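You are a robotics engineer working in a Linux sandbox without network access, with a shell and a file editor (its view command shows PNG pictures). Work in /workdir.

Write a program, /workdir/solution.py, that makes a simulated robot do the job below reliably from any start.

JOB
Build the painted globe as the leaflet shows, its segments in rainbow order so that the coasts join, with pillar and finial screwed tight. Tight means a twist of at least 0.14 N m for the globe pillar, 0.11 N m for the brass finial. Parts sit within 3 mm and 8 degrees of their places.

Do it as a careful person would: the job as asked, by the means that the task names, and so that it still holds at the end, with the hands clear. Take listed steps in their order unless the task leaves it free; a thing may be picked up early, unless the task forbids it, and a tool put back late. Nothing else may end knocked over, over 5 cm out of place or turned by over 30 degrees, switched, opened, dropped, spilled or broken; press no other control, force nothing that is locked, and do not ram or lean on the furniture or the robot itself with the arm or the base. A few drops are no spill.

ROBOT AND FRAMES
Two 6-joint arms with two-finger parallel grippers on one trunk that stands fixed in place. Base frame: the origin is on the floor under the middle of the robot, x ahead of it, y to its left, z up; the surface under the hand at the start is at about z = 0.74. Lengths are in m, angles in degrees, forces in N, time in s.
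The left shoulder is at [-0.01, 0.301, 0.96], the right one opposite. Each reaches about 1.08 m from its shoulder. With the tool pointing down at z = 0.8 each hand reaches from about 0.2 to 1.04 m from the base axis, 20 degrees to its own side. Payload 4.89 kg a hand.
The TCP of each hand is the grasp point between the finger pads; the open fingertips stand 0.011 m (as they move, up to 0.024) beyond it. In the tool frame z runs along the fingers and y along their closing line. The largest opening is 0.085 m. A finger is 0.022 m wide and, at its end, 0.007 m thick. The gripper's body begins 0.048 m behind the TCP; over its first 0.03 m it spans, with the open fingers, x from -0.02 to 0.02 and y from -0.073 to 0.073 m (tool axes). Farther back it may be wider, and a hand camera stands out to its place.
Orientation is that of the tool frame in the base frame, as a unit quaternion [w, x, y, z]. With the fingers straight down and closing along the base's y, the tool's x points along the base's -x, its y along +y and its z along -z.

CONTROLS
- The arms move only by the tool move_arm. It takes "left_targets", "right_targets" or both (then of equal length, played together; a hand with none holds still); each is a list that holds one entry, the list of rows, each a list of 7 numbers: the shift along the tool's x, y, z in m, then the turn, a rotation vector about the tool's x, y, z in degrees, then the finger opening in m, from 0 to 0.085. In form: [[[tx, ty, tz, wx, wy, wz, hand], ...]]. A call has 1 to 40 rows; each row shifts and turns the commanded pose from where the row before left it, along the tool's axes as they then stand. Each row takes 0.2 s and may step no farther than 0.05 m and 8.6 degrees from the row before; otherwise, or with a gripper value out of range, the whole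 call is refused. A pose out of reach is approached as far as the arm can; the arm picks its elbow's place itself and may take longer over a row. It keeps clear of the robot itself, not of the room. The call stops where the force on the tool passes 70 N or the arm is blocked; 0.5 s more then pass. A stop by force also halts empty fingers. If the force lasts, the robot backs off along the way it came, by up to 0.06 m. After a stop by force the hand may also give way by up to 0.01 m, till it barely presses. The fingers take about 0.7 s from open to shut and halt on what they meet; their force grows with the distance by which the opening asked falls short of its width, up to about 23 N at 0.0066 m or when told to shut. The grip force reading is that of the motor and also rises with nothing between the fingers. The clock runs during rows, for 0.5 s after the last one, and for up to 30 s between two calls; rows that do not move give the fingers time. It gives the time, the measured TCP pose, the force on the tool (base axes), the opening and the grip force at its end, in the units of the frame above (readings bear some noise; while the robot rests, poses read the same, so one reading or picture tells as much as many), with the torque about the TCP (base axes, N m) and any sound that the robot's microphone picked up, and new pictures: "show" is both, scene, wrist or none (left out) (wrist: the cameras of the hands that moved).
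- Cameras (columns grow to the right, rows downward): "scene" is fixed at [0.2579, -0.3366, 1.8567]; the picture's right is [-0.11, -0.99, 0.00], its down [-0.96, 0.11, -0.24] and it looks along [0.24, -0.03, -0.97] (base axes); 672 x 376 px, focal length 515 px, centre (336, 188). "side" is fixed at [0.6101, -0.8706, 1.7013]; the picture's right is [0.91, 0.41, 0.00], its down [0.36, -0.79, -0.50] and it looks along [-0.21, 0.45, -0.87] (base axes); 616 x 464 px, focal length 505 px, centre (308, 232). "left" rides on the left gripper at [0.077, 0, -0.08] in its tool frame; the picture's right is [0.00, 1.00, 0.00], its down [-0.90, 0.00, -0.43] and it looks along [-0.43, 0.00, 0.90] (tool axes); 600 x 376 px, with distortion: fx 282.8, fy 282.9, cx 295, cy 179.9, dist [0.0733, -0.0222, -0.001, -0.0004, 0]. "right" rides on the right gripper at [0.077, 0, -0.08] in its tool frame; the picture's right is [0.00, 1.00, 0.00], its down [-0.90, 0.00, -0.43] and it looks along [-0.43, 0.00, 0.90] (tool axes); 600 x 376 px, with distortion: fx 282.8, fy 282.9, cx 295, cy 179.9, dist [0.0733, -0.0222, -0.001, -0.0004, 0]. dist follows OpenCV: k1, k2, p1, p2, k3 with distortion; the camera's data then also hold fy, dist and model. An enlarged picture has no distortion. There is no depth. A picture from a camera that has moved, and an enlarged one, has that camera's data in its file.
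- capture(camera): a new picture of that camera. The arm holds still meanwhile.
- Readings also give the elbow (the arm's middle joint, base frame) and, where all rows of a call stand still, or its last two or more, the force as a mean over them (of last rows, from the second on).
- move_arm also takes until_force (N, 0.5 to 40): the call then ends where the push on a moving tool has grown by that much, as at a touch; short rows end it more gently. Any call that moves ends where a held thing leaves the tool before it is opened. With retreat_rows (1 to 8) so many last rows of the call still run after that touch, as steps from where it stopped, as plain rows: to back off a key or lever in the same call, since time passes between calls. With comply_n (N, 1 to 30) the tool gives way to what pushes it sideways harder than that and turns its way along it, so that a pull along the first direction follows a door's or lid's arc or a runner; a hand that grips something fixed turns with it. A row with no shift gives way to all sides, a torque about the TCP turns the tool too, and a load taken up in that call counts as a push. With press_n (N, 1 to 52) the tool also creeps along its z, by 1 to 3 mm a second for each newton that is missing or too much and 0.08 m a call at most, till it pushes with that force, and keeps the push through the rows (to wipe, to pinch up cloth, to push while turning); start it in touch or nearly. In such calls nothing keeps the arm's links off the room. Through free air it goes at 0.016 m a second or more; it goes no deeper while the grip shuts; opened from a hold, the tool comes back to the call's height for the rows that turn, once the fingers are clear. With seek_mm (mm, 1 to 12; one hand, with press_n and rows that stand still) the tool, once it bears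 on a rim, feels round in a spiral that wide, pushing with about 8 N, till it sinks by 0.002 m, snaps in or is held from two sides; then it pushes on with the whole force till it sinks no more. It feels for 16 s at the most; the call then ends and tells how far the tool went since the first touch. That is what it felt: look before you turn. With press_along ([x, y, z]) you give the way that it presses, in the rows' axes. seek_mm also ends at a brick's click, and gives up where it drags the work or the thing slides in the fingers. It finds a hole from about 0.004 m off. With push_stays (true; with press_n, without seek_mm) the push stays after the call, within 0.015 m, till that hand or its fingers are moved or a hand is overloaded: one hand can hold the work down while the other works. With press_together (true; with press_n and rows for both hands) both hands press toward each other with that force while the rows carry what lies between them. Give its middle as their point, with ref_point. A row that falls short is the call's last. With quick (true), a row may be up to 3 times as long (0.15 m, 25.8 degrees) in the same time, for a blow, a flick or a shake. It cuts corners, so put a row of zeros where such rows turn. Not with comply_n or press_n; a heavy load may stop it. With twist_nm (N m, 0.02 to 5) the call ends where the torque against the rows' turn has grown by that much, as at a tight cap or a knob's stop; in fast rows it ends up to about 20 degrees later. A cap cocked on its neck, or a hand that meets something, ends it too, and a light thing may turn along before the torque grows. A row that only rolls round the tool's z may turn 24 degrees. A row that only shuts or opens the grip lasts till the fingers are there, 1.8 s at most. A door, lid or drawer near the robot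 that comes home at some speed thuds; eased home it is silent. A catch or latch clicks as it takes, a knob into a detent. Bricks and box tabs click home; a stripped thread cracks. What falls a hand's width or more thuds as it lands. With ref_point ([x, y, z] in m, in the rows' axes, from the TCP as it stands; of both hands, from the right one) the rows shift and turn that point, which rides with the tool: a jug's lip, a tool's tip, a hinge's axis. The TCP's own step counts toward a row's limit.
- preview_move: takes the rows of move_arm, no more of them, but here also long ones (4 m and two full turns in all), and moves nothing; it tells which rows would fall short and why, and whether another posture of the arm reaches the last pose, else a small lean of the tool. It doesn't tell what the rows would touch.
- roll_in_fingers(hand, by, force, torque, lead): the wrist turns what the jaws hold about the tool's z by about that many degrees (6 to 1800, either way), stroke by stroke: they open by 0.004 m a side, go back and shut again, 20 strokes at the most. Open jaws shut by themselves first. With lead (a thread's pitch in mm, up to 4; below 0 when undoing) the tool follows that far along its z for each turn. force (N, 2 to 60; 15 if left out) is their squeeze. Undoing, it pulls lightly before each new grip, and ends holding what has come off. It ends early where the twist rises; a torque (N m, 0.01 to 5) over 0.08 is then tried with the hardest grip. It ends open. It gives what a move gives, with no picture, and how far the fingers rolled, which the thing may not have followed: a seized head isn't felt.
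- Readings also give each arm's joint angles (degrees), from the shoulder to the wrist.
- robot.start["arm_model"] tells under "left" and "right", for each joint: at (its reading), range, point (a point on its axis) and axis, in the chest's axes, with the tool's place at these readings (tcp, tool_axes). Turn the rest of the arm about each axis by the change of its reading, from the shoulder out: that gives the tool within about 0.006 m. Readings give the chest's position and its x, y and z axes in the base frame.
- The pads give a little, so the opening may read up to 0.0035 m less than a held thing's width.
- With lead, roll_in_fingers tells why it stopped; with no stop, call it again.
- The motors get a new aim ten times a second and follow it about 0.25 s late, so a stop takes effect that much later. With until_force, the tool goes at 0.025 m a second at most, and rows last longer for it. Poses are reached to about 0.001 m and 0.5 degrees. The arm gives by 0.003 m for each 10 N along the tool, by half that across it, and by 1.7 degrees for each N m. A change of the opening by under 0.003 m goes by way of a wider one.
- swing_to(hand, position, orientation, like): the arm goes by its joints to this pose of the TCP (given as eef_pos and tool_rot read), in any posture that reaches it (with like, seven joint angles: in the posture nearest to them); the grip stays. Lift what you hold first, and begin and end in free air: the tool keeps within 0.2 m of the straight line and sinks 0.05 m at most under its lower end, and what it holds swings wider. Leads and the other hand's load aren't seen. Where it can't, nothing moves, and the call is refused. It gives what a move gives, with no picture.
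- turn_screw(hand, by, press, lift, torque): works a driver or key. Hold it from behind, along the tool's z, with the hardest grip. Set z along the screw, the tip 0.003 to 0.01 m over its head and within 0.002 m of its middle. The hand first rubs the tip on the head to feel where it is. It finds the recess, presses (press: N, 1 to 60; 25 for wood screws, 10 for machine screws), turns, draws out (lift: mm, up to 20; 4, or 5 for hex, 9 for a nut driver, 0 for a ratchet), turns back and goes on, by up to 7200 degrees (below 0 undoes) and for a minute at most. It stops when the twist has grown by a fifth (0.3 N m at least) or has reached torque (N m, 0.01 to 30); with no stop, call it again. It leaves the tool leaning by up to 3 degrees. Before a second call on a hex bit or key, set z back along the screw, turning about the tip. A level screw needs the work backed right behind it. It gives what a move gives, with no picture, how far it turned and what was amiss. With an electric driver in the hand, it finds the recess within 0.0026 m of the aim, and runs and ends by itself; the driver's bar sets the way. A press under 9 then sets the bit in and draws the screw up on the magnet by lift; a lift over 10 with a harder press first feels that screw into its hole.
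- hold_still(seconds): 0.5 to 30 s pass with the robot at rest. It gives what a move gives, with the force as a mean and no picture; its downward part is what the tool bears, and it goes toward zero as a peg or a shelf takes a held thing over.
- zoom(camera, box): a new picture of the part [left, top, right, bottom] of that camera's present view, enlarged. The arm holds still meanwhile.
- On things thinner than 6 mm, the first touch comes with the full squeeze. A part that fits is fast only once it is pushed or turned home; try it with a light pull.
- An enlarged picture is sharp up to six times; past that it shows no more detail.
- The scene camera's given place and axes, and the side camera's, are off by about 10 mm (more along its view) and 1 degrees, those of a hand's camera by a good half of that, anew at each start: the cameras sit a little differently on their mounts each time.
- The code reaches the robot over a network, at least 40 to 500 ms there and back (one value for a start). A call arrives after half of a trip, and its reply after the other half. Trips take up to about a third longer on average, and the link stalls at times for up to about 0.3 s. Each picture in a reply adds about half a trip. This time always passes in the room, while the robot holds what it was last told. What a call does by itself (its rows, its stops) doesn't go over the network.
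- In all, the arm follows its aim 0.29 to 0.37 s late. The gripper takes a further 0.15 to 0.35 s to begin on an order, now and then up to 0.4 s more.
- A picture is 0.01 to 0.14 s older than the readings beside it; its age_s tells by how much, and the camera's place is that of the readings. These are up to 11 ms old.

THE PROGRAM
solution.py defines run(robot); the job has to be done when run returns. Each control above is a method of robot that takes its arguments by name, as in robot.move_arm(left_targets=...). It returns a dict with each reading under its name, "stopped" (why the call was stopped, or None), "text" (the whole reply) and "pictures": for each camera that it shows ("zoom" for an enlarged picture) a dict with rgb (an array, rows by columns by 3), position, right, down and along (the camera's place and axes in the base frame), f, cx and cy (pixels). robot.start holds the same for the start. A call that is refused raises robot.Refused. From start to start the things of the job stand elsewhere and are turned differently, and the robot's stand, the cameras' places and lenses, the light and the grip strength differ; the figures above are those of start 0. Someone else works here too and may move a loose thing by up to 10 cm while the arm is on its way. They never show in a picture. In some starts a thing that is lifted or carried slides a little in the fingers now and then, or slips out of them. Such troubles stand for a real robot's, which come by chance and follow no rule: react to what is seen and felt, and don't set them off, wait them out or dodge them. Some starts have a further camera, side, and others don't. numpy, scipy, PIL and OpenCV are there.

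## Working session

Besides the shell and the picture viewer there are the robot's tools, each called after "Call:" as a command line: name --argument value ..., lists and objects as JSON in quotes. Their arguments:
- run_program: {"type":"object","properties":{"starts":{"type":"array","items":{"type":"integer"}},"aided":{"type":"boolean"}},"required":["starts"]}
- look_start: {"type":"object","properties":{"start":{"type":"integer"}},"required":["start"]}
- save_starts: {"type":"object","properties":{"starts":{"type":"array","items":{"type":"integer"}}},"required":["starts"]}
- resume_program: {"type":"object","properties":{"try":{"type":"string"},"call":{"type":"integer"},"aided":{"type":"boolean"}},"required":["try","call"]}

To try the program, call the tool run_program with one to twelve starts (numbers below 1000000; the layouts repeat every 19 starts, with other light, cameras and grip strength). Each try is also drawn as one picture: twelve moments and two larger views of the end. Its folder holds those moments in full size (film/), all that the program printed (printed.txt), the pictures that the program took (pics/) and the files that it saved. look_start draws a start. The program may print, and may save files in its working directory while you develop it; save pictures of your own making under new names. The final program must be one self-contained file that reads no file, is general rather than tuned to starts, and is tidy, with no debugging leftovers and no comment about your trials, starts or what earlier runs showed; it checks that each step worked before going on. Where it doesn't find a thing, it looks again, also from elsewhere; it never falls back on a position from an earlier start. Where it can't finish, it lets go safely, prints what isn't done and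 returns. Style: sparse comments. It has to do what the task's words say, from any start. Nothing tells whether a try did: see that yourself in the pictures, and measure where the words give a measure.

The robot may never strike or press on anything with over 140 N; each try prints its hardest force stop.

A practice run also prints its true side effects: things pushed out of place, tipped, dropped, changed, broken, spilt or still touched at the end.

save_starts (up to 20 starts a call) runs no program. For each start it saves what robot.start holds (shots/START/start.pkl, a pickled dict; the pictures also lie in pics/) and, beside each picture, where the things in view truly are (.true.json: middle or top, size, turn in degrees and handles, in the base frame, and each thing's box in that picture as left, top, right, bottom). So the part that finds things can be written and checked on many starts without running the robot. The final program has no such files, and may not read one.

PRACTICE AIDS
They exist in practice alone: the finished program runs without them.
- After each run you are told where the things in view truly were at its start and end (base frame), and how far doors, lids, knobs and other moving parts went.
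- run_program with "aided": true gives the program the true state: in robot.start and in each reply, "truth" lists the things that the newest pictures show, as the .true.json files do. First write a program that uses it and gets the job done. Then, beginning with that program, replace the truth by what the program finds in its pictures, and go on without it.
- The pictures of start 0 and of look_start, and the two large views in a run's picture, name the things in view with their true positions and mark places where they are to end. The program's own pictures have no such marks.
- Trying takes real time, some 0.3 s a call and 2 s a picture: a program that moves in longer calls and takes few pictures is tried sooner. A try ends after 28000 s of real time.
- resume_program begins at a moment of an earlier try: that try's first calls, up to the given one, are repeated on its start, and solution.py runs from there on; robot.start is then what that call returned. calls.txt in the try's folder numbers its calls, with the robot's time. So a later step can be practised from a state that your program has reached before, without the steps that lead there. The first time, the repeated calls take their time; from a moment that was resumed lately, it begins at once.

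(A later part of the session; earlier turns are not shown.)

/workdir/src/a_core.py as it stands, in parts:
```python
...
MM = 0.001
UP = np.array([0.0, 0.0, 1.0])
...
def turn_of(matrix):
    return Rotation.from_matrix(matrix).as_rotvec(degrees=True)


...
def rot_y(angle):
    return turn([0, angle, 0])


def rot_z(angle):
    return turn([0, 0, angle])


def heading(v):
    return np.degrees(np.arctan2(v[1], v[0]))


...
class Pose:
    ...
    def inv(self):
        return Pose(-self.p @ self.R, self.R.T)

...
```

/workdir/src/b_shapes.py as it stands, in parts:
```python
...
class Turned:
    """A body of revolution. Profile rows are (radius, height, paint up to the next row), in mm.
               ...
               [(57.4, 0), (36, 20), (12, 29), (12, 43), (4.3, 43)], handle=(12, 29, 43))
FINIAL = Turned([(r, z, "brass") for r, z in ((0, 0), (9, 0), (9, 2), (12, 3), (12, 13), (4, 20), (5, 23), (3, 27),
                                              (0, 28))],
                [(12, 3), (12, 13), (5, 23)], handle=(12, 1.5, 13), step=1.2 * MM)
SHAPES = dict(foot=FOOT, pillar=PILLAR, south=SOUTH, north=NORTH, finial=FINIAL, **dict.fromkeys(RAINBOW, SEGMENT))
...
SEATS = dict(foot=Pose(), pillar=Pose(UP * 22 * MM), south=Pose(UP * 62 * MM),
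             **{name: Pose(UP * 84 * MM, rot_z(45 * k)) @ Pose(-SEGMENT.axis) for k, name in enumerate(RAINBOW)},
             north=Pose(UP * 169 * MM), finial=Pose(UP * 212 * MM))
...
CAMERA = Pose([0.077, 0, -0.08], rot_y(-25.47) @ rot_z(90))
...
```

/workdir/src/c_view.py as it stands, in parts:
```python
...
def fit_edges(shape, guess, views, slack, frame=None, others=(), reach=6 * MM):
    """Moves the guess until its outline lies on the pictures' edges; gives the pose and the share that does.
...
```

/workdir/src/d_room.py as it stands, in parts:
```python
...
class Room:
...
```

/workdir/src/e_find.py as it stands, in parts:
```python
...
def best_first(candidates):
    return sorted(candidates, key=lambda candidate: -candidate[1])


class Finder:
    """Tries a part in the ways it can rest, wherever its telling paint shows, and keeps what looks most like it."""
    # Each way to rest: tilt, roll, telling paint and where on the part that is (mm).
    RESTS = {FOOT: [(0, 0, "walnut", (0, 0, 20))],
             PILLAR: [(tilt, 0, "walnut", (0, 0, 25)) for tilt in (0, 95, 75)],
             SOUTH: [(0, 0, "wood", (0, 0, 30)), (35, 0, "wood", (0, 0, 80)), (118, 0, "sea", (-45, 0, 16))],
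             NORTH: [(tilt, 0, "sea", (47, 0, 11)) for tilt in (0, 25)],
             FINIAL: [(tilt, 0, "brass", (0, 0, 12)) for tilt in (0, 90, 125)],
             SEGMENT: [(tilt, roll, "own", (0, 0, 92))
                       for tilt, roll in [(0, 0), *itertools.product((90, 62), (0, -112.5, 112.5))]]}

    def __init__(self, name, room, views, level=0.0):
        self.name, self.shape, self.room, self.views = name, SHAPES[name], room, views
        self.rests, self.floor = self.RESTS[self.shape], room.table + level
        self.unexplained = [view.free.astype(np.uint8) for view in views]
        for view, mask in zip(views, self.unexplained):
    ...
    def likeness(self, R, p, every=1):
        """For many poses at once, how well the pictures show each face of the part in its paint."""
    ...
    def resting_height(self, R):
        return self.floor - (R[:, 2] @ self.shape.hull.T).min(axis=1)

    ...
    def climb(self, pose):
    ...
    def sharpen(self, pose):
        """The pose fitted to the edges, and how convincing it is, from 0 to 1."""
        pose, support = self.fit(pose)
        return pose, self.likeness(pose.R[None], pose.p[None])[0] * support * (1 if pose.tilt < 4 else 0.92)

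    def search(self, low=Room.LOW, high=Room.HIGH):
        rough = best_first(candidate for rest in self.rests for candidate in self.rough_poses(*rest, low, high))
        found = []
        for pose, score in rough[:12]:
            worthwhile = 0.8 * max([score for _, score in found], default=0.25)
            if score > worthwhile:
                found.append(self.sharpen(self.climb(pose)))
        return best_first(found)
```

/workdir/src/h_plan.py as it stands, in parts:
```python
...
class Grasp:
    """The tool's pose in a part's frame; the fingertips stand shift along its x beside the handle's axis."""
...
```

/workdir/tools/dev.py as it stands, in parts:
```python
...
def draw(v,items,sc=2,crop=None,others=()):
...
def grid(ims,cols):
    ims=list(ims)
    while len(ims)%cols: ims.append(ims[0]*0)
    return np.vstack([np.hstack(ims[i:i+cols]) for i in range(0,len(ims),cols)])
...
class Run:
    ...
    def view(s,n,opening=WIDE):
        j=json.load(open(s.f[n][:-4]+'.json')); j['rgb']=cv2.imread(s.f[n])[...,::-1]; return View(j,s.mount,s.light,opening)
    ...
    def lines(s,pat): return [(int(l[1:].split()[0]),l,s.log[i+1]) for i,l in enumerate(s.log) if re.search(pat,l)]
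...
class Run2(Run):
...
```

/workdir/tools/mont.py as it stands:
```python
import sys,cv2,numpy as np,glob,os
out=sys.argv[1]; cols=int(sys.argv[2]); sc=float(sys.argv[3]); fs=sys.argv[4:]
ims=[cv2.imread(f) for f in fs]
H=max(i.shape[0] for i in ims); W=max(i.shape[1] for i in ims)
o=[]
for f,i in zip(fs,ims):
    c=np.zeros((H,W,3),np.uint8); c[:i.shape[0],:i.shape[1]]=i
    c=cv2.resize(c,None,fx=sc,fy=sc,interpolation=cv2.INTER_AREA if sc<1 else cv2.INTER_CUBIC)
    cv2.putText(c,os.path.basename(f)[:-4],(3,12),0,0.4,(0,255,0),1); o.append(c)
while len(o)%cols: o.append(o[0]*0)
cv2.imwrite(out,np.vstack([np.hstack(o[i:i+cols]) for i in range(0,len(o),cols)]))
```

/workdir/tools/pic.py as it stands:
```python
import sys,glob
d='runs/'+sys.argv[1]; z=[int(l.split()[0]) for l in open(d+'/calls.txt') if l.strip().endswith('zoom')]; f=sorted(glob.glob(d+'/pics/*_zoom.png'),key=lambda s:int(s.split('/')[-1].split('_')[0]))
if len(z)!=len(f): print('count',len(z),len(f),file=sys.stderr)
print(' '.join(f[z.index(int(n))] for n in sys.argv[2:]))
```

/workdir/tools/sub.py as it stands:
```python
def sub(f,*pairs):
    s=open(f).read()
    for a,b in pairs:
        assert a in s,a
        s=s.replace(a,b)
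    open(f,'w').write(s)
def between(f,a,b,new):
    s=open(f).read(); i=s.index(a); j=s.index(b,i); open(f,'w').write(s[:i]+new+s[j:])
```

View /workdir/o.png

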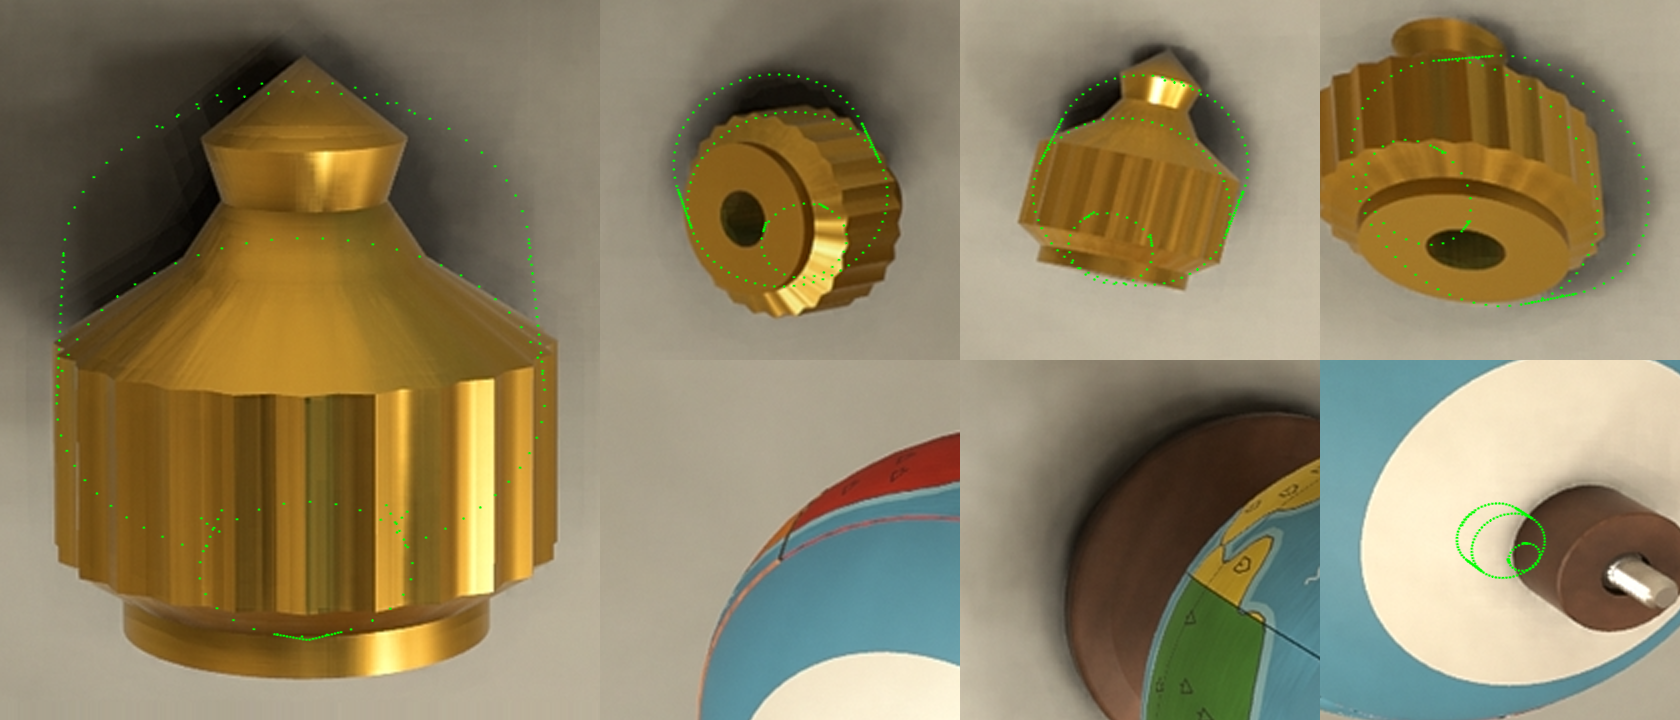

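```bash
cd /workdir; export OMP_NUM_THREADS=1 OPENBLAS_NUM_THREADS=1; cat > tools/t21.py <<'E'
exec(open('/workdir/tools/dev.py').read())
r=Run2('027_start109'); N={int(f.split('/')[-1].split('_')[0]):k for k,f in r.f.items()}
v=r.view(N[1405],.04)
V=[r.view(N[m]) for m in (1101,1104,1107,1160,1163,1229,1232,1395,1398,1401)]
def mk(k0=4,k1=14,z2=18,z3=21,z4=24,rk=12,rims=None):
    return Turned([(a,z,"brass") for a,z in ((0,0),(9,0),(9,2),(rk,k0),(rk,k1),(6,z2),(4,z3),(5,z4),(0,28))],rims or [(9,0),(rk,k0),(rk,k1),(5,z4)],handle=(12,1.5,14),step=1.2*MM)
S=mk(); out=[]
for yaw in range(0,360,20):
    R=rot_z(yaw)@rot_y(125); t=time.time(); p,s=fit_edges(S,Pose(np.array([.452,-.419,.752])-R@S.middle,R),V[:3],[6,6,6,12,12,12],reach=8*MM); out.append((p,s)); print(yaw,round(heading(p.R[:,2])),round(p.tilt),round(s,2),round(time.time()-t,2),end=' | ')
pose=best_first(out)[0][0]
for i in range(2): pose,s=fit_edges(S,pose,V+[v],[6,6,6,8,8,8],reach=4*MM); print(pose(S.middle)*1000,pose.tilt,s)
def score(S):
    p,s=fit_edges(S,pose,V+[v],[6,6,6,8,8,8],reach=1.5*MM); return round(float(s),3)
for k,vals in dict(k0=(3,3.5,4,4.5),k1=(13,13.5,14,14.5),z2=(17,17.5,18,18.5,19),z3=(20,20.5,21,21.5),z4=(23,23.5,24,24.5),rk=(11.4,11.6,11.8,12,12.2)).items(): print(k,[(x,score(mk(**{k:x}))) for x in vals])
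p1,s=fit_edges(S,pose,[v],[2,2,2,3,3,3],reach=2*MM)
cv2.imwrite('o.png',np.hstack([draw(v,[(S,p1)],2,(600,720)),grid([draw(w,[(S,pose)],2,(360,360)) for w in V[:6]],3)]))
E
python tools/t21.py
```

```text
0 15 123 0.45 0.06 | 20 23 128 0.43 0.06 | 40 32 128 0.42 0.06 | 60 49 130 0.42 0.06 | 80 67 126 0.38 0.06 | 100 99 122 0.44 0.06 | 120 115 110 0.41 0.06 | 140 138 115 0.45 0.06 | 160 171 122 0.4 0.06 | 180 -171 124 0.43 0.05 | 200 -142 126 0.45 0.06 | 220 -133 123 0.81 0.05 | 240 -133 124 0.81 0.05 | 260 -133 122 0.81 0.06 | 280 -94 125 0.42 0.06 | 300 -45 134 0.44 0.06 | 320 -33 122 0.47 0.06 | 340 -6 121 0.39 0.06 | [ 447.86 -422.07  747.43] 123.17877144344848 0.7324211326491828
[ 447.86 -422.07  747.43] 123.18114763972224 0.7278601292284302
k0 [(3, 0.662), (3.5, 0.702), (4, 0.735), (4.5, 0.686)]
k1 [(13, 0.65), (13.5, 0.711), (14, 0.735), (14.5, 0.683)]
z2 [(17, 0.706), (17.5, 0.73), (18, 0.735), (18.5, 0.728), (19, 0.716)]
z3 [(20, 0.73), (20.5, 0.731), (21, 0.735), (21.5, 0.735)]
z4 [(23, 0.706), (23.5, 0.715), (24, 0.735), (24.5, 0.703)]
rk [(11.4, 0.646), (11.6, 0.68), (11.8, 0.72), (12, 0.735), (12.2, 0.735)]
```

View /workdir/o.png

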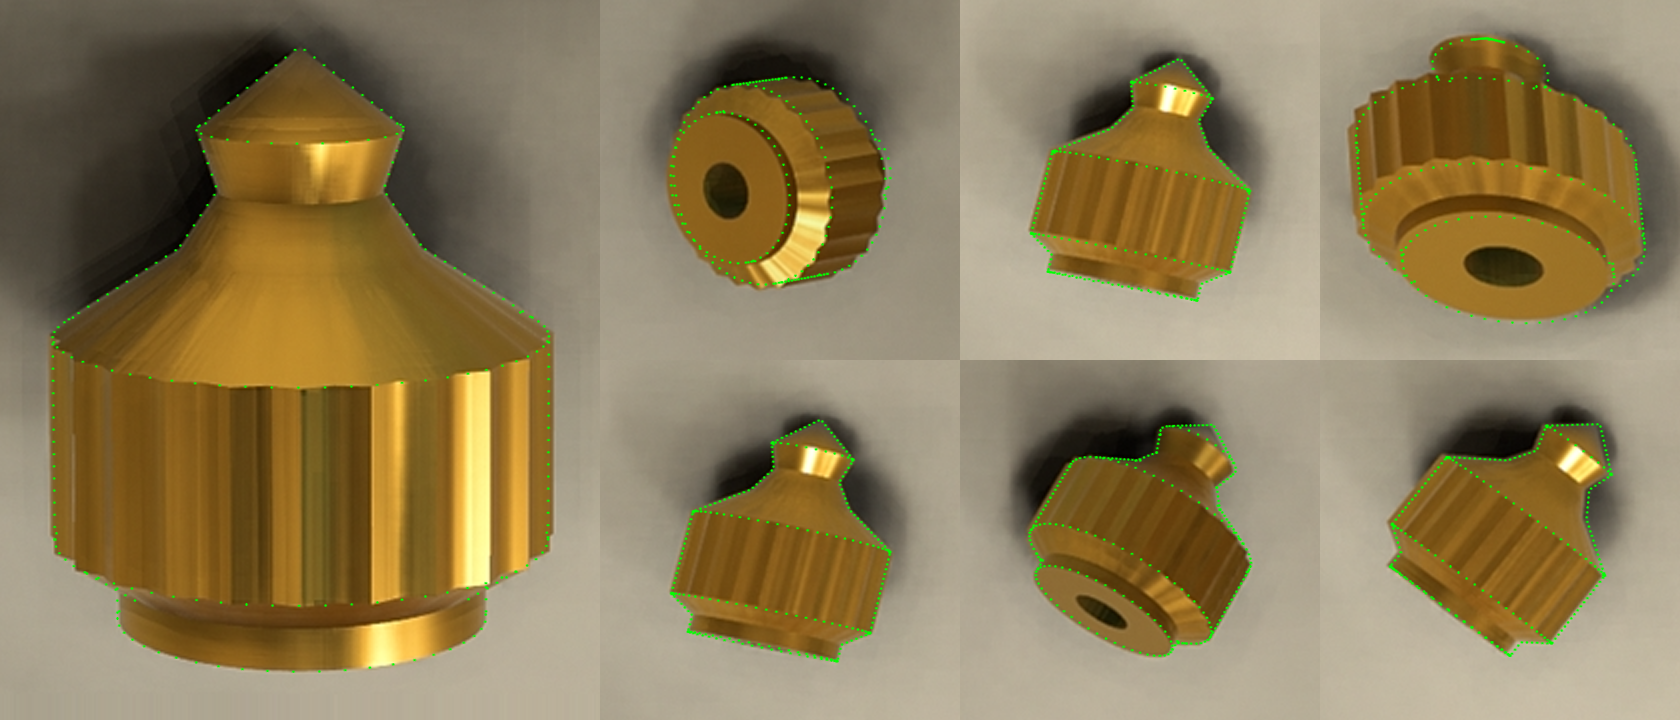

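```bash
cd /workdir; export OMP_NUM_THREADS=1 OPENBLAS_NUM_THREADS=1; cp -r src tools/src_v1; grep -n "def turned" -A4 src/a_core.py; cat > tools/t22.py <<'E'
exec(open('/workdir/tools/dev.py').read())
from multiprocessing import Pool
NEW=Turned([(a,z,"brass") for a,z in ((0,0),(9,0),(9,2),(12,4),(12,14),(6,18),(4,21),(5,24),(0,28))],[(9,0),(12,4),(12,14),(5,24)],handle=(12,1.5,14),step=1.2*MM)
NEW2=Turned([(a,z,"brass") for a,z in ((0,0),(9,0),(9,2),(12,4),(12,14),(6,18),(4,21),(5,24),(0,28))],[(9,0),(11.75,4),(11.75,14),(5,24)],handle=(12,1.5,14),step=1.2*MM)
NEW3=Turned([(a,z,"brass") for a,z in ((0,0),(9,0),(9,2),(11.8,4),(11.8,14),(6,18),(4,21),(5,24),(0,28))],[(9,0),(11.8,4),(11.8,14),(5,24)],handle=(12,1.5,14),step=1.2*MM)
def one(d):
    r=Run2(d); o=''
    pairs=[n for n in r.z if n+1 in r.f]
    ns=[]
    for n in pairs[-8:]:
        v=r.view(n,.0235)
        if 1.0<v.tool.p[2]<1.02 and v.f>600: ns.append(n)
    if not ns: return d+' none'
    v=r.view(ns[0],.0235); lean=10*round(np.degrees(np.arcsin(v.tool.R[2,0]))/10)
    ih0=Grasp(FINIAL,0,lean,-np.sign(lean)*7*MM,FINIAL.level,14*MM).pose.inv(); o=f'{d[-3:]} lean {lean} n={len(ns)}'
    for shape in (FINIAL,NEW,NEW3):
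        ih=ih0; view=v; pads=view.tool @ Pose(UP * 0.017); slack = [2.5, 0.4, 5, 0.7, 4, 4]
        for i in range(3):
            best=fit_edges(shape,view.tool@ih,[view],slack,pads); best=fit_edges(shape,best[0],[view],slack,pads,reach=2*MM); ih=view.tool.inv()@best[0]
        o+=f' | {((ih.p-ih0.p)*1000).round(1)} {turn_of(ih.R@ih0.R.T)[:2].round(1)} {best[1]:.2f}'
    return o
with Pool(os.cpu_count()) as p: print('\n'.join(p.map(one,[d[5:] for d in sorted(glob.glob('runs/02[67]_*'))])))
E
python tools/t22.py
```

```text
84:    def turned(self, R, about):
85-        return Pose(about + R @ (self.p - about), R @ self.R)
86-
87-    def toward(self, other, share):
88-        return Pose(self.p + share * (other.p - self.p), self.R @ turn(share * turn_of(self.R.T @ other.R)))
t14 lean 0 n=1 | [ 0.7 -0.1 -1.4] [ 0.  -0.2] 0.96 | [ 1.  -0.1 -0.8] [0.1 0. ] 0.99 | [ 2.  -0.  -1.8] [-0.1  0.4] 0.98
t16 lean 0 n=1 | [-1.9  0.1 -0.4] [-0.2 -0.1] 0.93 | [-1.5  0.1  0.3] [-0.1  0.5] 0.99 | [-0.8  0.2 -0.5] [-0.2  0.2] 0.96
rt6 lean 0 n=1 | [ 1.7 -0.   0.7] [0.4 0.4] 0.98 | [ 2.2 -0.   1.2] [0.3 0.9] 0.99 | [ 2.9 -0.1  0.4] [0.3 0.6] 0.98
t76 lean 0 n=1 | [1.  0.2 1.3] [ 0.1 -0.2] 0.92 | [1.4 0.2 1.9] [0.1 0. ] 0.96 | [2.4 0.2 0.9] [0.2 0.2] 0.96
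t79 lean 10 n=1 | [-1.2 -0.2 -2.6] [-0.1  0.1] 0.99 | [-1.4 -0.2 -1.6] [-0.  0.] 0.99 | [-0.4 -0.2 -2.9] [-0.1 -0.2] 1.00
t81 lean 10 n=1 | [-0.4 -0.2 -1. ] [-0.  -0.4] 1.00 | [-0.3 -0.2 -0.2] [-0.  -0.2] 1.00 | [ 0.9 -0.2 -1.7] [-0.1 -0.3] 1.00
t84 lean 20 n=1 | [ 2.2  0.2 -0.1] [0.1 0.2] 0.99 | [1.9 0.1 0.8] [0.1 0.2] 0.99 | [ 3.   0.3 -0.6] [0.  0.1] 0.99
t93 lean -20 n=1 | [-1.2 -0.4  0.6] [-0.1  3.6] 0.95 | [-0.9 -0.3  0.1] [-0.1  0.1] 0.99 | [-0.7 -0.3 -0.3] [-0.1 -0.5] 0.99
100 lean 10 n=1 | [-1.1 -0.2 -2.3] [-0.4 -0.2] 0.94 | [-1.  -0.2 -1.5] [-0.4 -0.1] 0.96 | [-0.2 -0.1 -2.5] [-0.4 -0.4] 0.98
101 lean 0 n=1 | [-0.9  0.1 -1.4] [-0.2 -0.3] 0.96 | [-0.6  0.1 -0.8] [-0.2  0. ] 0.98 | [ 0.4  0.1 -1.9] [-0.2  0.2] 0.96
102 lean 0 n=1 | [ 0.6  0.2 -0.8] [-0.2  0.2] 0.97 | [1.  0.2 0. ] [-0.1  0.8] 0.98 | [ 1.5  0.1 -0.5] [-0.   0.6] 0.97
103 lean 20 n=1 | [-0.8 -0.1 -0.2] [-0.2  0.2] 1.00 | [-1.2 -0.1  0.7] [-0.2  0.2] 1.00 | [ 0.  -0.1 -0.7] [-0.2  0.1] 1.00
104 lean 0 n=4 | [-1.8 -0.1  1.3] [0.1 0.5] 0.99 | [-1.5  0.   2. ] [-0.2  0.9] 0.97 | [-0.8  0.1  1.3] [-0.1  0.5] 0.96
105 lean 0 n=1 | [ 0.3 -0.   0.8] [-0.2 -0.1] 0.96 | [ 0.8 -0.   1.4] [-0.1  0.4] 0.98 | [ 1.6 -0.1  0.4] [-0.1  0.4] 0.98
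106 lean 10 n=1 | [ 0.   0.3 -0.4] [0.4 0.1] 0.99 | [-0.1  0.3  0.5] [0.3 0. ] 1.00 | [ 0.8  0.3 -0.7] [ 0.3 -0.3] 1.00
107 lean 10 n=1 | [ 0.1  0.1 -1.2] [-0.2  0.2] 0.97 | [ 0.   0.1 -0.3] [-0.1  0.2] 0.99 | [ 1.1  0.2 -1.7] [-0.1 -0. ] 0.99
108 lean 0 n=1 | [-1.6  0.1 -0. ] [0.2 0. ] 0.95 | [-1.   0.1  0.5] [0.1 0.5] 0.98 | [-0.3  0.1 -0.4] [0.2 0.3] 0.99
109 lean -10 n=2 | [-2.3 -0.2  3.8] [0.  4.9] 0.92 | [-1.4 -0.   1.7] [-0.1  0.2] 0.98 | [-0.9 -0.   1.1] [-0.2 -0.1] 0.98
110 lean 0 n=1 | [-1.3  0.1  3. ] [ 0.7 -0.2] 0.96 | [-0.9  0.1  3.6] [0.7 0.1] 0.96 | [-0.   0.   2.7] [0.7 0.4] 0.96
111 lean 0 n=1 | [-1.6 -0.2 -1.2] [ 0.  -0.1] 0.94 | [-1.1 -0.2 -0.7] [-0.   0.4] 0.99 | [-0.2 -0.2 -1.9] [-0.   0.3] 0.99
```

```bash
cd /workdir; export OMP_NUM_THREADS=1 OPENBLAS_NUM_THREADS=1; for d in runs/02[4-6]_*; do echo -n "$d: "; awk '/in hand finial/{f=1} f&&/sink/{printf "%s ",$4} f&&/thread finial/{if(!g)printf "thread %s",$5; g=1}' $d/log.txt; echo; done; cat > tools/t23.py <<'E'
exec(open('/workdir/tools/dev.py').read())
from multiprocessing import Pool
def mk(r): return Turned([(a,z,"brass") for a,z in ((0,0),(9,0),(9,2),(r,4),(r,14),(6,18),(4,21),(5,24),(0,28))],[(9,0),(r,4),(r,14),(5,24)],handle=(12,1.5,14),step=1.2*MM)
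def one(d):
  try:
    r=Run(d); e=float(r.lines(r'\] level')[-1][1].split()[3])*MM
    r.mount=CAMERA.inv()@Pose(-UP*e)@CAMERA@r.mount
    n=r.lines('in hand finial')[0][0]; v=r.view(n,.0235); lean=10*round(np.degrees(np.arcsin(v.tool.R[2,0]))/10)
  except Exception as x: return None
  ih0=Grasp(FINIAL,0,lean,-np.sign(lean)*7*MM,FINIAL.level,14*MM).pose.inv(); o=[lean]
  for shape in (FINIAL,mk(12),mk(11.9)):
        ih=ih0; view=v; pads=view.tool @ Pose(UP * 0.017); slack = [2.5, 0.4, 5, 0.7, 4, 4]
        best=fit_edges(shape,view.tool@ih,[view],slack,pads); best=fit_edges(shape,best[0],[view],slack,pads,reach=2*MM); ih=view.tool.inv()@best[0]
        o+=[*((ih.p-ih0.p)*1000)[::2],turn_of(ih.R@ih0.R.T)[1]]
  return o
with Pool(os.cpu_count()) as p: A=np.array([x for x in p.map(one,[d[5:] for d in sorted(glob.glob('runs/02[2-6]_*'))]) if x])
print(A.round(1)); print(np.median(A,0),A.std(0))
E
python tools/t23.py
```

```text
runs/024_start0: 
runs/024_start10: 6.9 thread 7.4
runs/024_start12: 7.0 thread 8.2
runs/024_start14: 
runs/024_start16: 
runs/024_start4: 7.0 thread 7.1
runs/024_start6: 7.2 thread 7.2
runs/024_start8: 7.0 thread 7.2
runs/025_start0: 
runs/026_start14: 6.5 thread 7.6
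runs/026_start16: 6.6 thread 7.6
runs/026_start6: 7.0 thread 7.4
runs/026_start76: 6.8 thread 7.3
runs/026_start79: 7.3 thread 8.2
runs/026_start81: 6.8 thread 8.3
runs/026_start84: 7.1 thread 6.6
runs/026_start93: 7.8 thread 7.6
[[  0.   -1.6  -1.1  -0.5  -1.4  -0.4  -0.3  -1.   -0.9  -0.4]
 [  0.    1.   -0.5   0.    1.4   0.2   0.5   1.9  -0.3   0.6]
 [  0.   -1.5  -2.1  -0.3  -0.9  -1.7   0.2  -0.5  -2.    0.2]
 [  0.   -0.4  -0.6  -0.    0.2  -0.1   0.4   0.6  -0.6   0.3]
 [-30.    0.4   3.2   3.3   2.3   0.7   0.2   2.3   0.6  -0.1]
 [  0.    0.3   0.4  -0.    0.6   1.1   0.1   1.3   0.4   0.4]
 [  0.   -0.1  -0.5  -0.    0.4   0.    0.5   0.9  -0.5   0.5]
 [  0.   -0.3   0.9  -0.1  -0.1   1.6  -0.    0.3   1.1   0.2]
 [  0.   -1.1  -0.4   0.2  -0.7   0.3   0.7  -0.4  -0.1   0.6]
 [  0.   -0.7  -2.6   0.   -0.2  -1.8   0.9   0.1  -2.1   0.8]
 [  0.    0.3   0.1   0.3   0.7   0.7   0.7   1.4  -0.1   0.6]
 [  0.   -0.8   1.1  -0.1  -0.4   1.6   0.    0.2   0.8   0.2]
 [ 10.    5.9   1.6  -0.2   5.9   2.1  -0.4   6.3   1.7  -0.4]
 [  0.    0.2   0.7  -0.3   0.6   1.2   0.2   1.1   0.8   0.3]
 [  0.   -0.4   1.8   0.3   0.    2.4   0.8   0.5   1.9   0.7]
 [ 20.    2.    3.3   7.4   3.2   4.7   2.2  -0.5   5.8   2.9]
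 [  0.    0.7  -2.2  -0.2   1.   -1.6  -0.    1.6  -2.2   0.4]
 [  0.   -1.9  -0.1  -0.1  -1.4   0.7   0.5  -1.1   0.4   0.4]
 [  0.    1.6   0.8   0.4   2.2   1.3   0.9   2.6   0.8   0.8]
 [  0.    1.1   2.5  -0.2   1.4   3.1  -0.    2.    2.5   0.3]
 [ 10.   -1.2  -3.3   0.1  -1.4  -2.3   0.1  -0.9  -3.   -0.1]
 [ 10.   -0.4  -0.8  -0.4  -0.3  -0.1  -0.2   0.3  -0.8  -0.2]
 [ 20.    2.2  -0.4   0.2   1.9   0.6   0.2   2.4  -0.2   0.2]
 [-20.   -1.2  -0.3   3.4  -0.9  -0.8   0.1  -0.8  -0.9  -0.3]]
[ 0.   -0.23 -0.18 -0.04  0.31  0.62  0.21  0.55 -0.12  0.32] [9.97 1.62 1.65 1.72 1.64 1.58 0.53 1.59 1.77 0.64]
```

```bash
cd /workdir; export OMP_NUM_THREADS=1 OPENBLAS_NUM_THREADS=1; for d in runs/01[4-9]_* runs/02[0-3]_*; do [ -f $d/log.txt ] && awk -v d=$d '/in hand finial/{f=1} f&&/sink/{s=s" "$4} END{if(s)printf "%s:%s | ",substr(d,6),s}' $d/log.txt; done; echo; echo pillar; for d in runs/02[0-6]_*; do [ -f $d/log.txt ] && awk '/in hand/{f=/pillar/} f&&/sink/{s=s" "$4} END{if(s)printf "%s | ",s}' $d/log.txt; done; echo; grep -h "survey\|level\|grip\|hover fin\|in hand fin" runs/026_start79/log.txt | (head -2; tail -3)
cat > tools/e.py <<'E'
exec(open('tools/sub.py').read())
sub('src/b_shapes.py',('''FINIAL = Turned([(r, z, "brass") for r, z in ((0, 0), (9, 0), (9, 2), (12, 3), (12, 13), (4, 20), (5, 23), (3, 27),
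                                              (0, 28))],
                [(12, 3), (12, 13), (5, 23)], handle=(12, 1.5, 13), step=1.2 * MM)''','''FINIAL = Turned([(r, z, "brass") for r, z in ((0, 0), (9, 0), (9, 2), (12, 4), (12, 14), (6, 18), (4, 21), (5, 24),
                                              (0, 28))],
                [(9, 0), (12, 4), (12, 14), (5, 24)], handle=(12, 1.5, 13), step=1.2 * MM)'''))
sub('src/e_find.py',('for tilt in (0, 90, 125)]','for tilt in (0, 90, 123)]'),
('''    def search(self, low=Room.LOW, high=Room.HIGH):
''','''    def headings(self, pose):
        """The part lying at that place and pointing every way."""
        R = np.array([rot_z(yaw) @ rot_y(tilt) for tilt, *_ in self.rests[1:] for yaw in range(0, 360, 30)])
        p = np.c_[(pose(self.shape.middle) - R @ self.shape.middle)[:, :2], self.resting_height(R)]
        return map(Pose, p, R)

    def search(self, low=Room.LOW, high=Room.HIGH):
'''),
('''                found.append(self.sharpen(self.climb(pose)))
''','''                found.append(self.sharpen(self.climb(pose)))
        pose, score = best_first(found)[0] if found else (None, 1)
        # The finial is too squat for its paint to tell which way it lies.
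        if self.shape is FINIAL and score < 0.6 and len(self.views) <= 3:
            found += map(self.sharpen, self.headings(pose))
'''))
E
python tools/e.py
cat > tools/t24.py <<'E'
exec(open('/workdir/tools/dev.py').read())
r=Run2('027_start109'); N={int(f.split('/')[-1].split('_')[0]):k for k,f in r.f.items()}
room=Room(.738,[r.view(m) for m in r.z[2:20]],[]); g=Pose([.537,-.303,.738],rot_z(-141)); room.parts={n:g@SEATS[n] for n in list(SEATS)[:-1]}
for ms in ((1083,1091,1098),(1166,1173,1176),(1467,1474,1482),(948,951,954),(1101,1104,1107),(1157,1160,1163),(1226,1229,1232),(1395,1398,1401),(1420,1424,1427),(1485,1488,1491),(1503,1507,1510)):
    V=[r.view(N[m]) for m in ms]; v=V[0]; d=v.pose.R@np.r_[(np.array([300,188])-v.centre)/v.f,1]; c=v.pose.p+d*(.75-v.pose.p[2])/d[2]
    t=time.time(); F=Finder('finial',room,V); f=F.search(c-.08,c+.08); p=f[0][0]
    print(ms,[(p.p.round(3).tolist(),round(p.tilt),round(float(q),2)) for p,q in f[:2]],F.likeness(p.R[None],p.p[None]),round(time.time()-t,1))
E
python tools/t24.py
```

```text
022_start11: 7.3 | 022_start13: 4.5 | 022_start15: 8.3 4.3 | 022_start18: 8.7 8.6 8.7 8.5 8.9 4.8 | 022_start2: 4.9 | 023_start1: 6.7 | 023_start17: 6.7 | 023_start3: 6.8 | 023_start5: 6.7 | 023_start7: 9.1 7.2 | 023_start9: 7.4 | 
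pillar
 5.1 |  4.4 |  5.0 |  4.8 |  3.8 |  4.1 |  3.2 |  4.9 |  4.7 |  3.3 |  2.9 |  4.3 |  5.0 |  2.5 |  4.1 |  4.4 |  3.6 |  4.1 |  3.2 |  4.6 |  4.9 |  5.5 |  4.3 |  2.6 |  4.1 |  3.5 |  4.5 |  3.9 |  4.6 |  2.7 |  5.3 |  4.0 |  5.9 |  4.8 | 
[40 66s] survey 18 1422 [ 0.79  6.   -0.55] [ 0.57 -0.05 -0.65]
[79 171s] level 0.7108135249548342 [ 588.11 -357.84  739.6 ] [-0.2 -1.2  2.7]
(1083, 1091, 1098) [([0.448, 0.3, 0.738], 2, 0.22), ([0.454, 0.3, 0.753], 129, 0.17)] [0.32] 1.8
(1166, 1173, 1176) [([0.447, 0.3, 0.738], 3, 0.18), ([0.445, 0.294, 0.756], 138, 0.12)] [0.27] 1.8
(1467, 1474, 1482) [([0.447, 0.3, 0.738], 2, 0.32), ([0.445, 0.294, 0.753], 132, 0.24)] [0.56] 1.7
(948, 951, 954) [([0.61, -0.404, 0.738], 0, 0.75), ([0.61, -0.411, 0.752], 125, 0.37)] [0.88] 0.3
(1101, 1104, 1107) [([0.456, -0.414, 0.755], 124, 0.6), ([0.456, -0.414, 0.755], 124, 0.6)] [0.8] 1.6
(1157, 1160, 1163) [([0.456, -0.413, 0.755], 124, 0.59), ([0.456, -0.413, 0.755], 124, 0.58)] [0.82] 2.3
(1226, 1229, 1232) [([0.456, -0.413, 0.755], 124, 0.57), ([0.456, -0.413, 0.755], 124, 0.56)] [0.82] 2.3
(1395, 1398, 1401) [([0.456, -0.413, 0.756], 124, 0.71), ([0.456, -0.413, 0.756], 124, 0.71)] [0.83] 1.8
(1420, 1424, 1427) [([0.663, -0.493, 0.746], 90, 0.42), ([0.662, -0.491, 0.752], 116, 0.36)] [0.73] 1.8
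(1485, 1488, 1491) [([0.661, -0.492, 0.75], 90, 0.67), ([0.653, -0.491, 0.738], 1, 0.38)] [0.82] 1.9
(1503, 1507, 1510) [([0.662, -0.491, 0.749], 88, 0.38), ([0.653, -0.49, 0.738], 1, 0.33)] [0.78] 1.8
```

```bash
cd /workdir; export OMP_NUM_THREADS=1 OPENBLAS_NUM_THREADS=1; cat > tools/t25.py <<'E'
exec(open('/workdir/tools/dev.py').read())
r=Run2('027_start109'); N={int(f.split('/')[-1].split('_')[0]):k for k,f in r.f.items()}
m0=r.mount; ims=[]
for e in (0,1,2,3):
  r.mount=CAMERA.inv()@Pose(-UP*e*MM)@CAMERA@m0; T=.738+e*MM
  room=Room(T,[r.view(m) for m in r.z[2:20]],[]); g=Pose([.537,-.303,T],rot_z(-141)); room.parts={n:g@SEATS[n] for n in list(SEATS)[:-1]}
  for ms in ((1420,1424,1427),(1503,1507,1510),(1485,1488,1491),(1226,1229,1232),(948,951,954)):
    V=[r.view(N[m]) for m in ms]; v=V[0]; d=v.pose.R@np.r_[(np.array([300,188])-v.centre)/v.f,1]; c=v.pose.p+d*(.75-v.pose.p[2])/d[2]
    F=Finder('finial',room,V); f=F.search(c-.08,c+.08); p=f[0][0]
    print(e,ms,p(FINIAL.middle)*1000,round(p.tilt),round(f[0][1],2),[round(180-v.tool.tilt) for v in V])
    if e==2 and len(ims)<6: ims+=[draw(v,[(FINIAL,p)],2,(400,400)) for v in V]
cv2.imwrite('o.png',grid(ims,3))
E
python tools/t25.py
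```

```text
0 (1420, 1424, 1427) [ 648.8  -491.15  746.38] 90 0.42 [6, 6, 6]
0 (1503, 1507, 1510) [ 647.91 -489.67  749.55] 88 0.38 [6, 6, 6]
0 (1485, 1488, 1491) [ 647.12 -489.91  749.89] 90 0.67 [6, 6, 6]
0 (1226, 1229, 1232) [ 448.09 -421.94  747.33] 124 0.57 [6, 6, 6]
0 (948, 951, 954) [ 609.84 -403.96  752.41] 0 0.75 [6, 6, 6]
1 (1420, 1424, 1427) [ 657.01 -491.09  751.01] 90 0.43 [6, 6, 6]
1 (1503, 1507, 1510) [ 647.77 -489.78  751.03] 90 0.51 [6, 6, 6]
1 (1485, 1488, 1491) [ 647.21 -489.9   750.91] 90 0.66 [6, 6, 6]
1 (1226, 1229, 1232) [ 448.   -421.92  748.5 ] 124 0.59 [6, 6, 6]
1 (948, 951, 954) [ 609.75 -404.03  753.51] 0 0.76 [6, 6, 6]
2 (1420, 1424, 1427) [ 647.15 -489.91  752.02] 90 0.67 [6, 6, 6]
2 (1503, 1507, 1510) [ 647.69 -489.79  752.06] 90 0.51 [6, 6, 6]
2 (1485, 1488, 1491) [ 647.31 -489.88  751.94] 90 0.65 [6, 6, 6]
2 (1226, 1229, 1232) [ 447.96 -421.92  749.66] 124 0.61 [6, 6, 6]
2 (948, 951, 954) [ 609.68 -404.1   754.58] 0 0.76 [6, 6, 6]
3 (1420, 1424, 1427) [ 649.02 -491.08  749.43] 89 0.42 [6, 6, 6]
3 (1503, 1507, 1510) [ 647.6  -489.79  753.09] 90 0.52 [6, 6, 6]
3 (1485, 1488, 1491) [ 647.41 -489.87  752.96] 90 0.65 [6, 6, 6]
3 (1226, 1229, 1232) [ 447.91 -421.9   750.81] 124 0.63 [6, 6, 6]
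3 (948, 951, 954) [ 609.61 -404.16  755.65] 0 0.76 [6, 6, 6]
```

View /workdir/o.png

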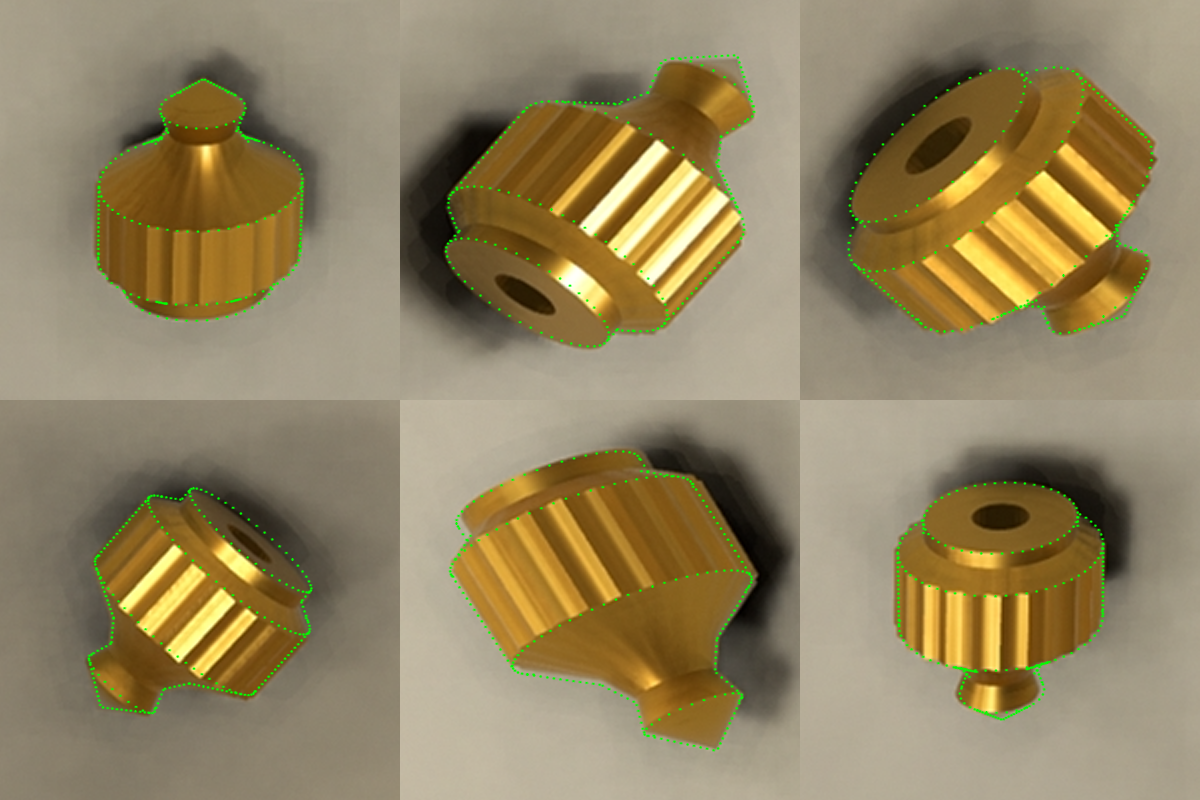

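```bash
cd /workdir; export OMP_NUM_THREADS=1 OPENBLAS_NUM_THREADS=1; cat > tools/e.py <<'E'
exec(open('tools/sub.py').read())
sub('src/e_find.py',('''        p = np.c_[(pose(self.shape.middle) - R @ self.shape.middle)[:, :2], self.resting_height(R)]
        return map(Pose, p, R)
''','''        centre = self.shape.skin[0].mean(axis=0)
        return map(Pose, np.c_[(pose(centre) - R @ centre)[:, :2], self.resting_height(R)], R)
'''))
E
python tools/e.py; python tools/t25.py; python tools/t24.py; cat runs/027_start100/printed.txt; cat runs/027_start111/printed.txt
```

```text
0 (1420, 1424, 1427) [ 647.05 -490.02  749.88] 90 0.66 [6, 6, 6]
0 (1503, 1507, 1510) [ 647.87 -489.77  750.  ] 90 0.5 [6, 6, 6]
0 (1485, 1488, 1491) [ 647.11 -489.91  749.89] 90 0.67 [6, 6, 6]
0 (1226, 1229, 1232) [ 448.09 -421.95  747.34] 124 0.57 [6, 6, 6]
0 (948, 951, 954) [ 609.84 -403.96  752.41] 0 0.75 [6, 6, 6]
1 (1420, 1424, 1427) [ 647.1  -489.97  750.95] 90 0.67 [6, 6, 6]
1 (1503, 1507, 1510) [ 647.78 -489.78  751.03] 90 0.51 [6, 6, 6]
1 (1485, 1488, 1491) [ 647.21 -489.9   750.91] 90 0.66 [6, 6, 6]
1 (1226, 1229, 1232) [ 447.99 -421.92  748.52] 124 0.59 [6, 6, 6]
1 (948, 951, 954) [ 609.75 -404.03  753.51] 0 0.76 [6, 6, 6]
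2 (1420, 1424, 1427) [ 647.15 -489.91  752.02] 90 0.67 [6, 6, 6]
2 (1503, 1507, 1510) [ 647.69 -489.79  752.06] 90 0.51 [6, 6, 6]
2 (1485, 1488, 1491) [ 647.31 -489.88  751.94] 90 0.65 [6, 6, 6]
2 (1226, 1229, 1232) [ 447.95 -421.91  749.66] 124 0.61 [6, 6, 6]
2 (948, 951, 954) [ 609.68 -404.1   754.58] 0 0.76 [6, 6, 6]
3 (1420, 1424, 1427) [ 647.2  -489.86  753.09] 90 0.65 [6, 6, 6]
3 (1503, 1507, 1510) [ 647.6  -489.79  753.1 ] 90 0.53 [6, 6, 6]
3 (1485, 1488, 1491) [ 647.41 -489.87  752.96] 90 0.65 [6, 6, 6]
3 (1226, 1229, 1232) [ 447.91 -421.91  750.81] 124 0.63 [6, 6, 6]
3 (948, 951, 954) [ 609.61 -404.16  755.65] 0 0.76 [6, 6, 6]
(1083, 1091, 1098) [([0.448, 0.3, 0.738], 2, 0.22), ([0.454, 0.3, 0.754], 132, 0.15)] [0.32] 1.8
(1166, 1173, 1176) [([0.447, 0.3, 0.738], 3, 0.18), ([0.454, 0.3, 0.755], 136, 0.12)] [0.27] 1.9
(1467, 1474, 1482) [([0.447, 0.3, 0.738], 2, 0.32), ([0.447, 0.293, 0.754], 135, 0.23)] [0.56] 1.9
(948, 951, 954) [([0.61, -0.404, 0.738], 0, 0.75), ([0.61, -0.411, 0.752], 125, 0.37)] [0.88] 0.4
(1101, 1104, 1107) [([0.456, -0.414, 0.755], 124, 0.6), ([0.456, -0.414, 0.755], 124, 0.6)] [0.8] 1.9
(1157, 1160, 1163) [([0.456, -0.413, 0.755], 124, 0.58), ([0.456, -0.413, 0.755], 124, 0.58)] [0.82] 2.4
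(1226, 1229, 1232) [([0.456, -0.413, 0.755], 124, 0.57), ([0.456, -0.413, 0.755], 124, 0.55)] [0.82] 2.3
(1395, 1398, 1401) [([0.456, -0.413, 0.756], 124, 0.71), ([0.456, -0.413, 0.756], 124, 0.71)] [0.85] 1.8
(1420, 1424, 1427) [([0.661, -0.492, 0.75], 90, 0.66), ([0.643, -0.49, 0.75], 91, 0.37)] [0.79] 1.8
(1485, 1488, 1491) [([0.661, -0.492, 0.75], 90, 0.67), ([0.649, -0.484, 0.755], 132, 0.38)] [0.82] 1.7
(1503, 1507, 1510) [([0.662, -0.491, 0.75], 90, 0.5), ([0.661, -0.493, 0.752], 115, 0.36)] [0.78] 1.7
The pillar holds a twist of 0.22 N m.
Looking again: teal sits badly in the fingers
Looking again: teal was not found
Looking again: the fingers missed teal
The finial holds a twist of 0.15 N m.
The globe is built.
Looking again: the foot's stud is not where it was seen
The pillar holds a twist of 0.21 N m.
The finial holds a twist of 0.15 N m.
The globe is built.
```

```bash
cd /workdir; python - <<'E'
for d in ('027_start100','027_start111'):
    L=[l.split() for l in open(f'runs/{d}/calls.txt')]; s=''.join(l[3][0] for l in L)
    import re
    print(d,[(m.start()+1,m.end(),L[m.start()][1]) for m in re.finditer('(mz){14,}',s)])
    for m in list(re.finditer('(mz){14,}',s))[1:]: print('  ',m.start()-44,s[m.start()-45:m.start()],[i+1 for i in range(m.start()-45,m.start()) if s[i]=='z'])
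E
```

```text
027_start100 [(5, 40, '9.2'), (438, 473, '858.9'), (493, 528, '956.0'), (623, 658, '1164.0')]
   393 mmmmmmmpmzpmzpmzpmzpmzpmzppmmzmmmpmmzpmmmmmmm [402, 405, 408, 411, 414, 417, 422, 429]
   448 mzmzmzmzmzmzmzmzmzmzmzmzmzpmzpmzpmzpmzpmzpmzm [449, 451, 453, 455, 457, 459, 461, 463, 465, 467, 469, 471, 473, 476, 479, 482, 485, 488, 491]
   578 mzpmzpmzpmzpmzpmzpmzpmmmmmmpmzpmzpmzppmzmmmmm [579, 582, 585, 588, 591, 594, 597, 607, 610, 613, 617]
027_start111 [(5, 40, '9.6'), (80, 115, '149.8')]
   35 mzmzmzpmzpppppmzpppppmzpmzpmzpmzpmzpmzpmzpmmm [36, 38, 40, 43, 50, 57, 60, 63, 66, 69, 72, 75]
```

```bash
cd /workdir; python tools/mont.py o.png 5 0.55 $(python tools/pic.py 027_start100 411 414 417 422 429 476 479 482 570 573 576 579 582 585 588 591 594 597 607 610 613 617) $(python tools/pic.py 027_start111 69 72 75); sed -n 76,80p runs/027_start111/calls.txt
```

```text
76 134.6 s preview_move
77 139.8 s move_arm
78 143.8 s move_arm
79 147.8 s move_arm
80 149.8 s move_arm
```

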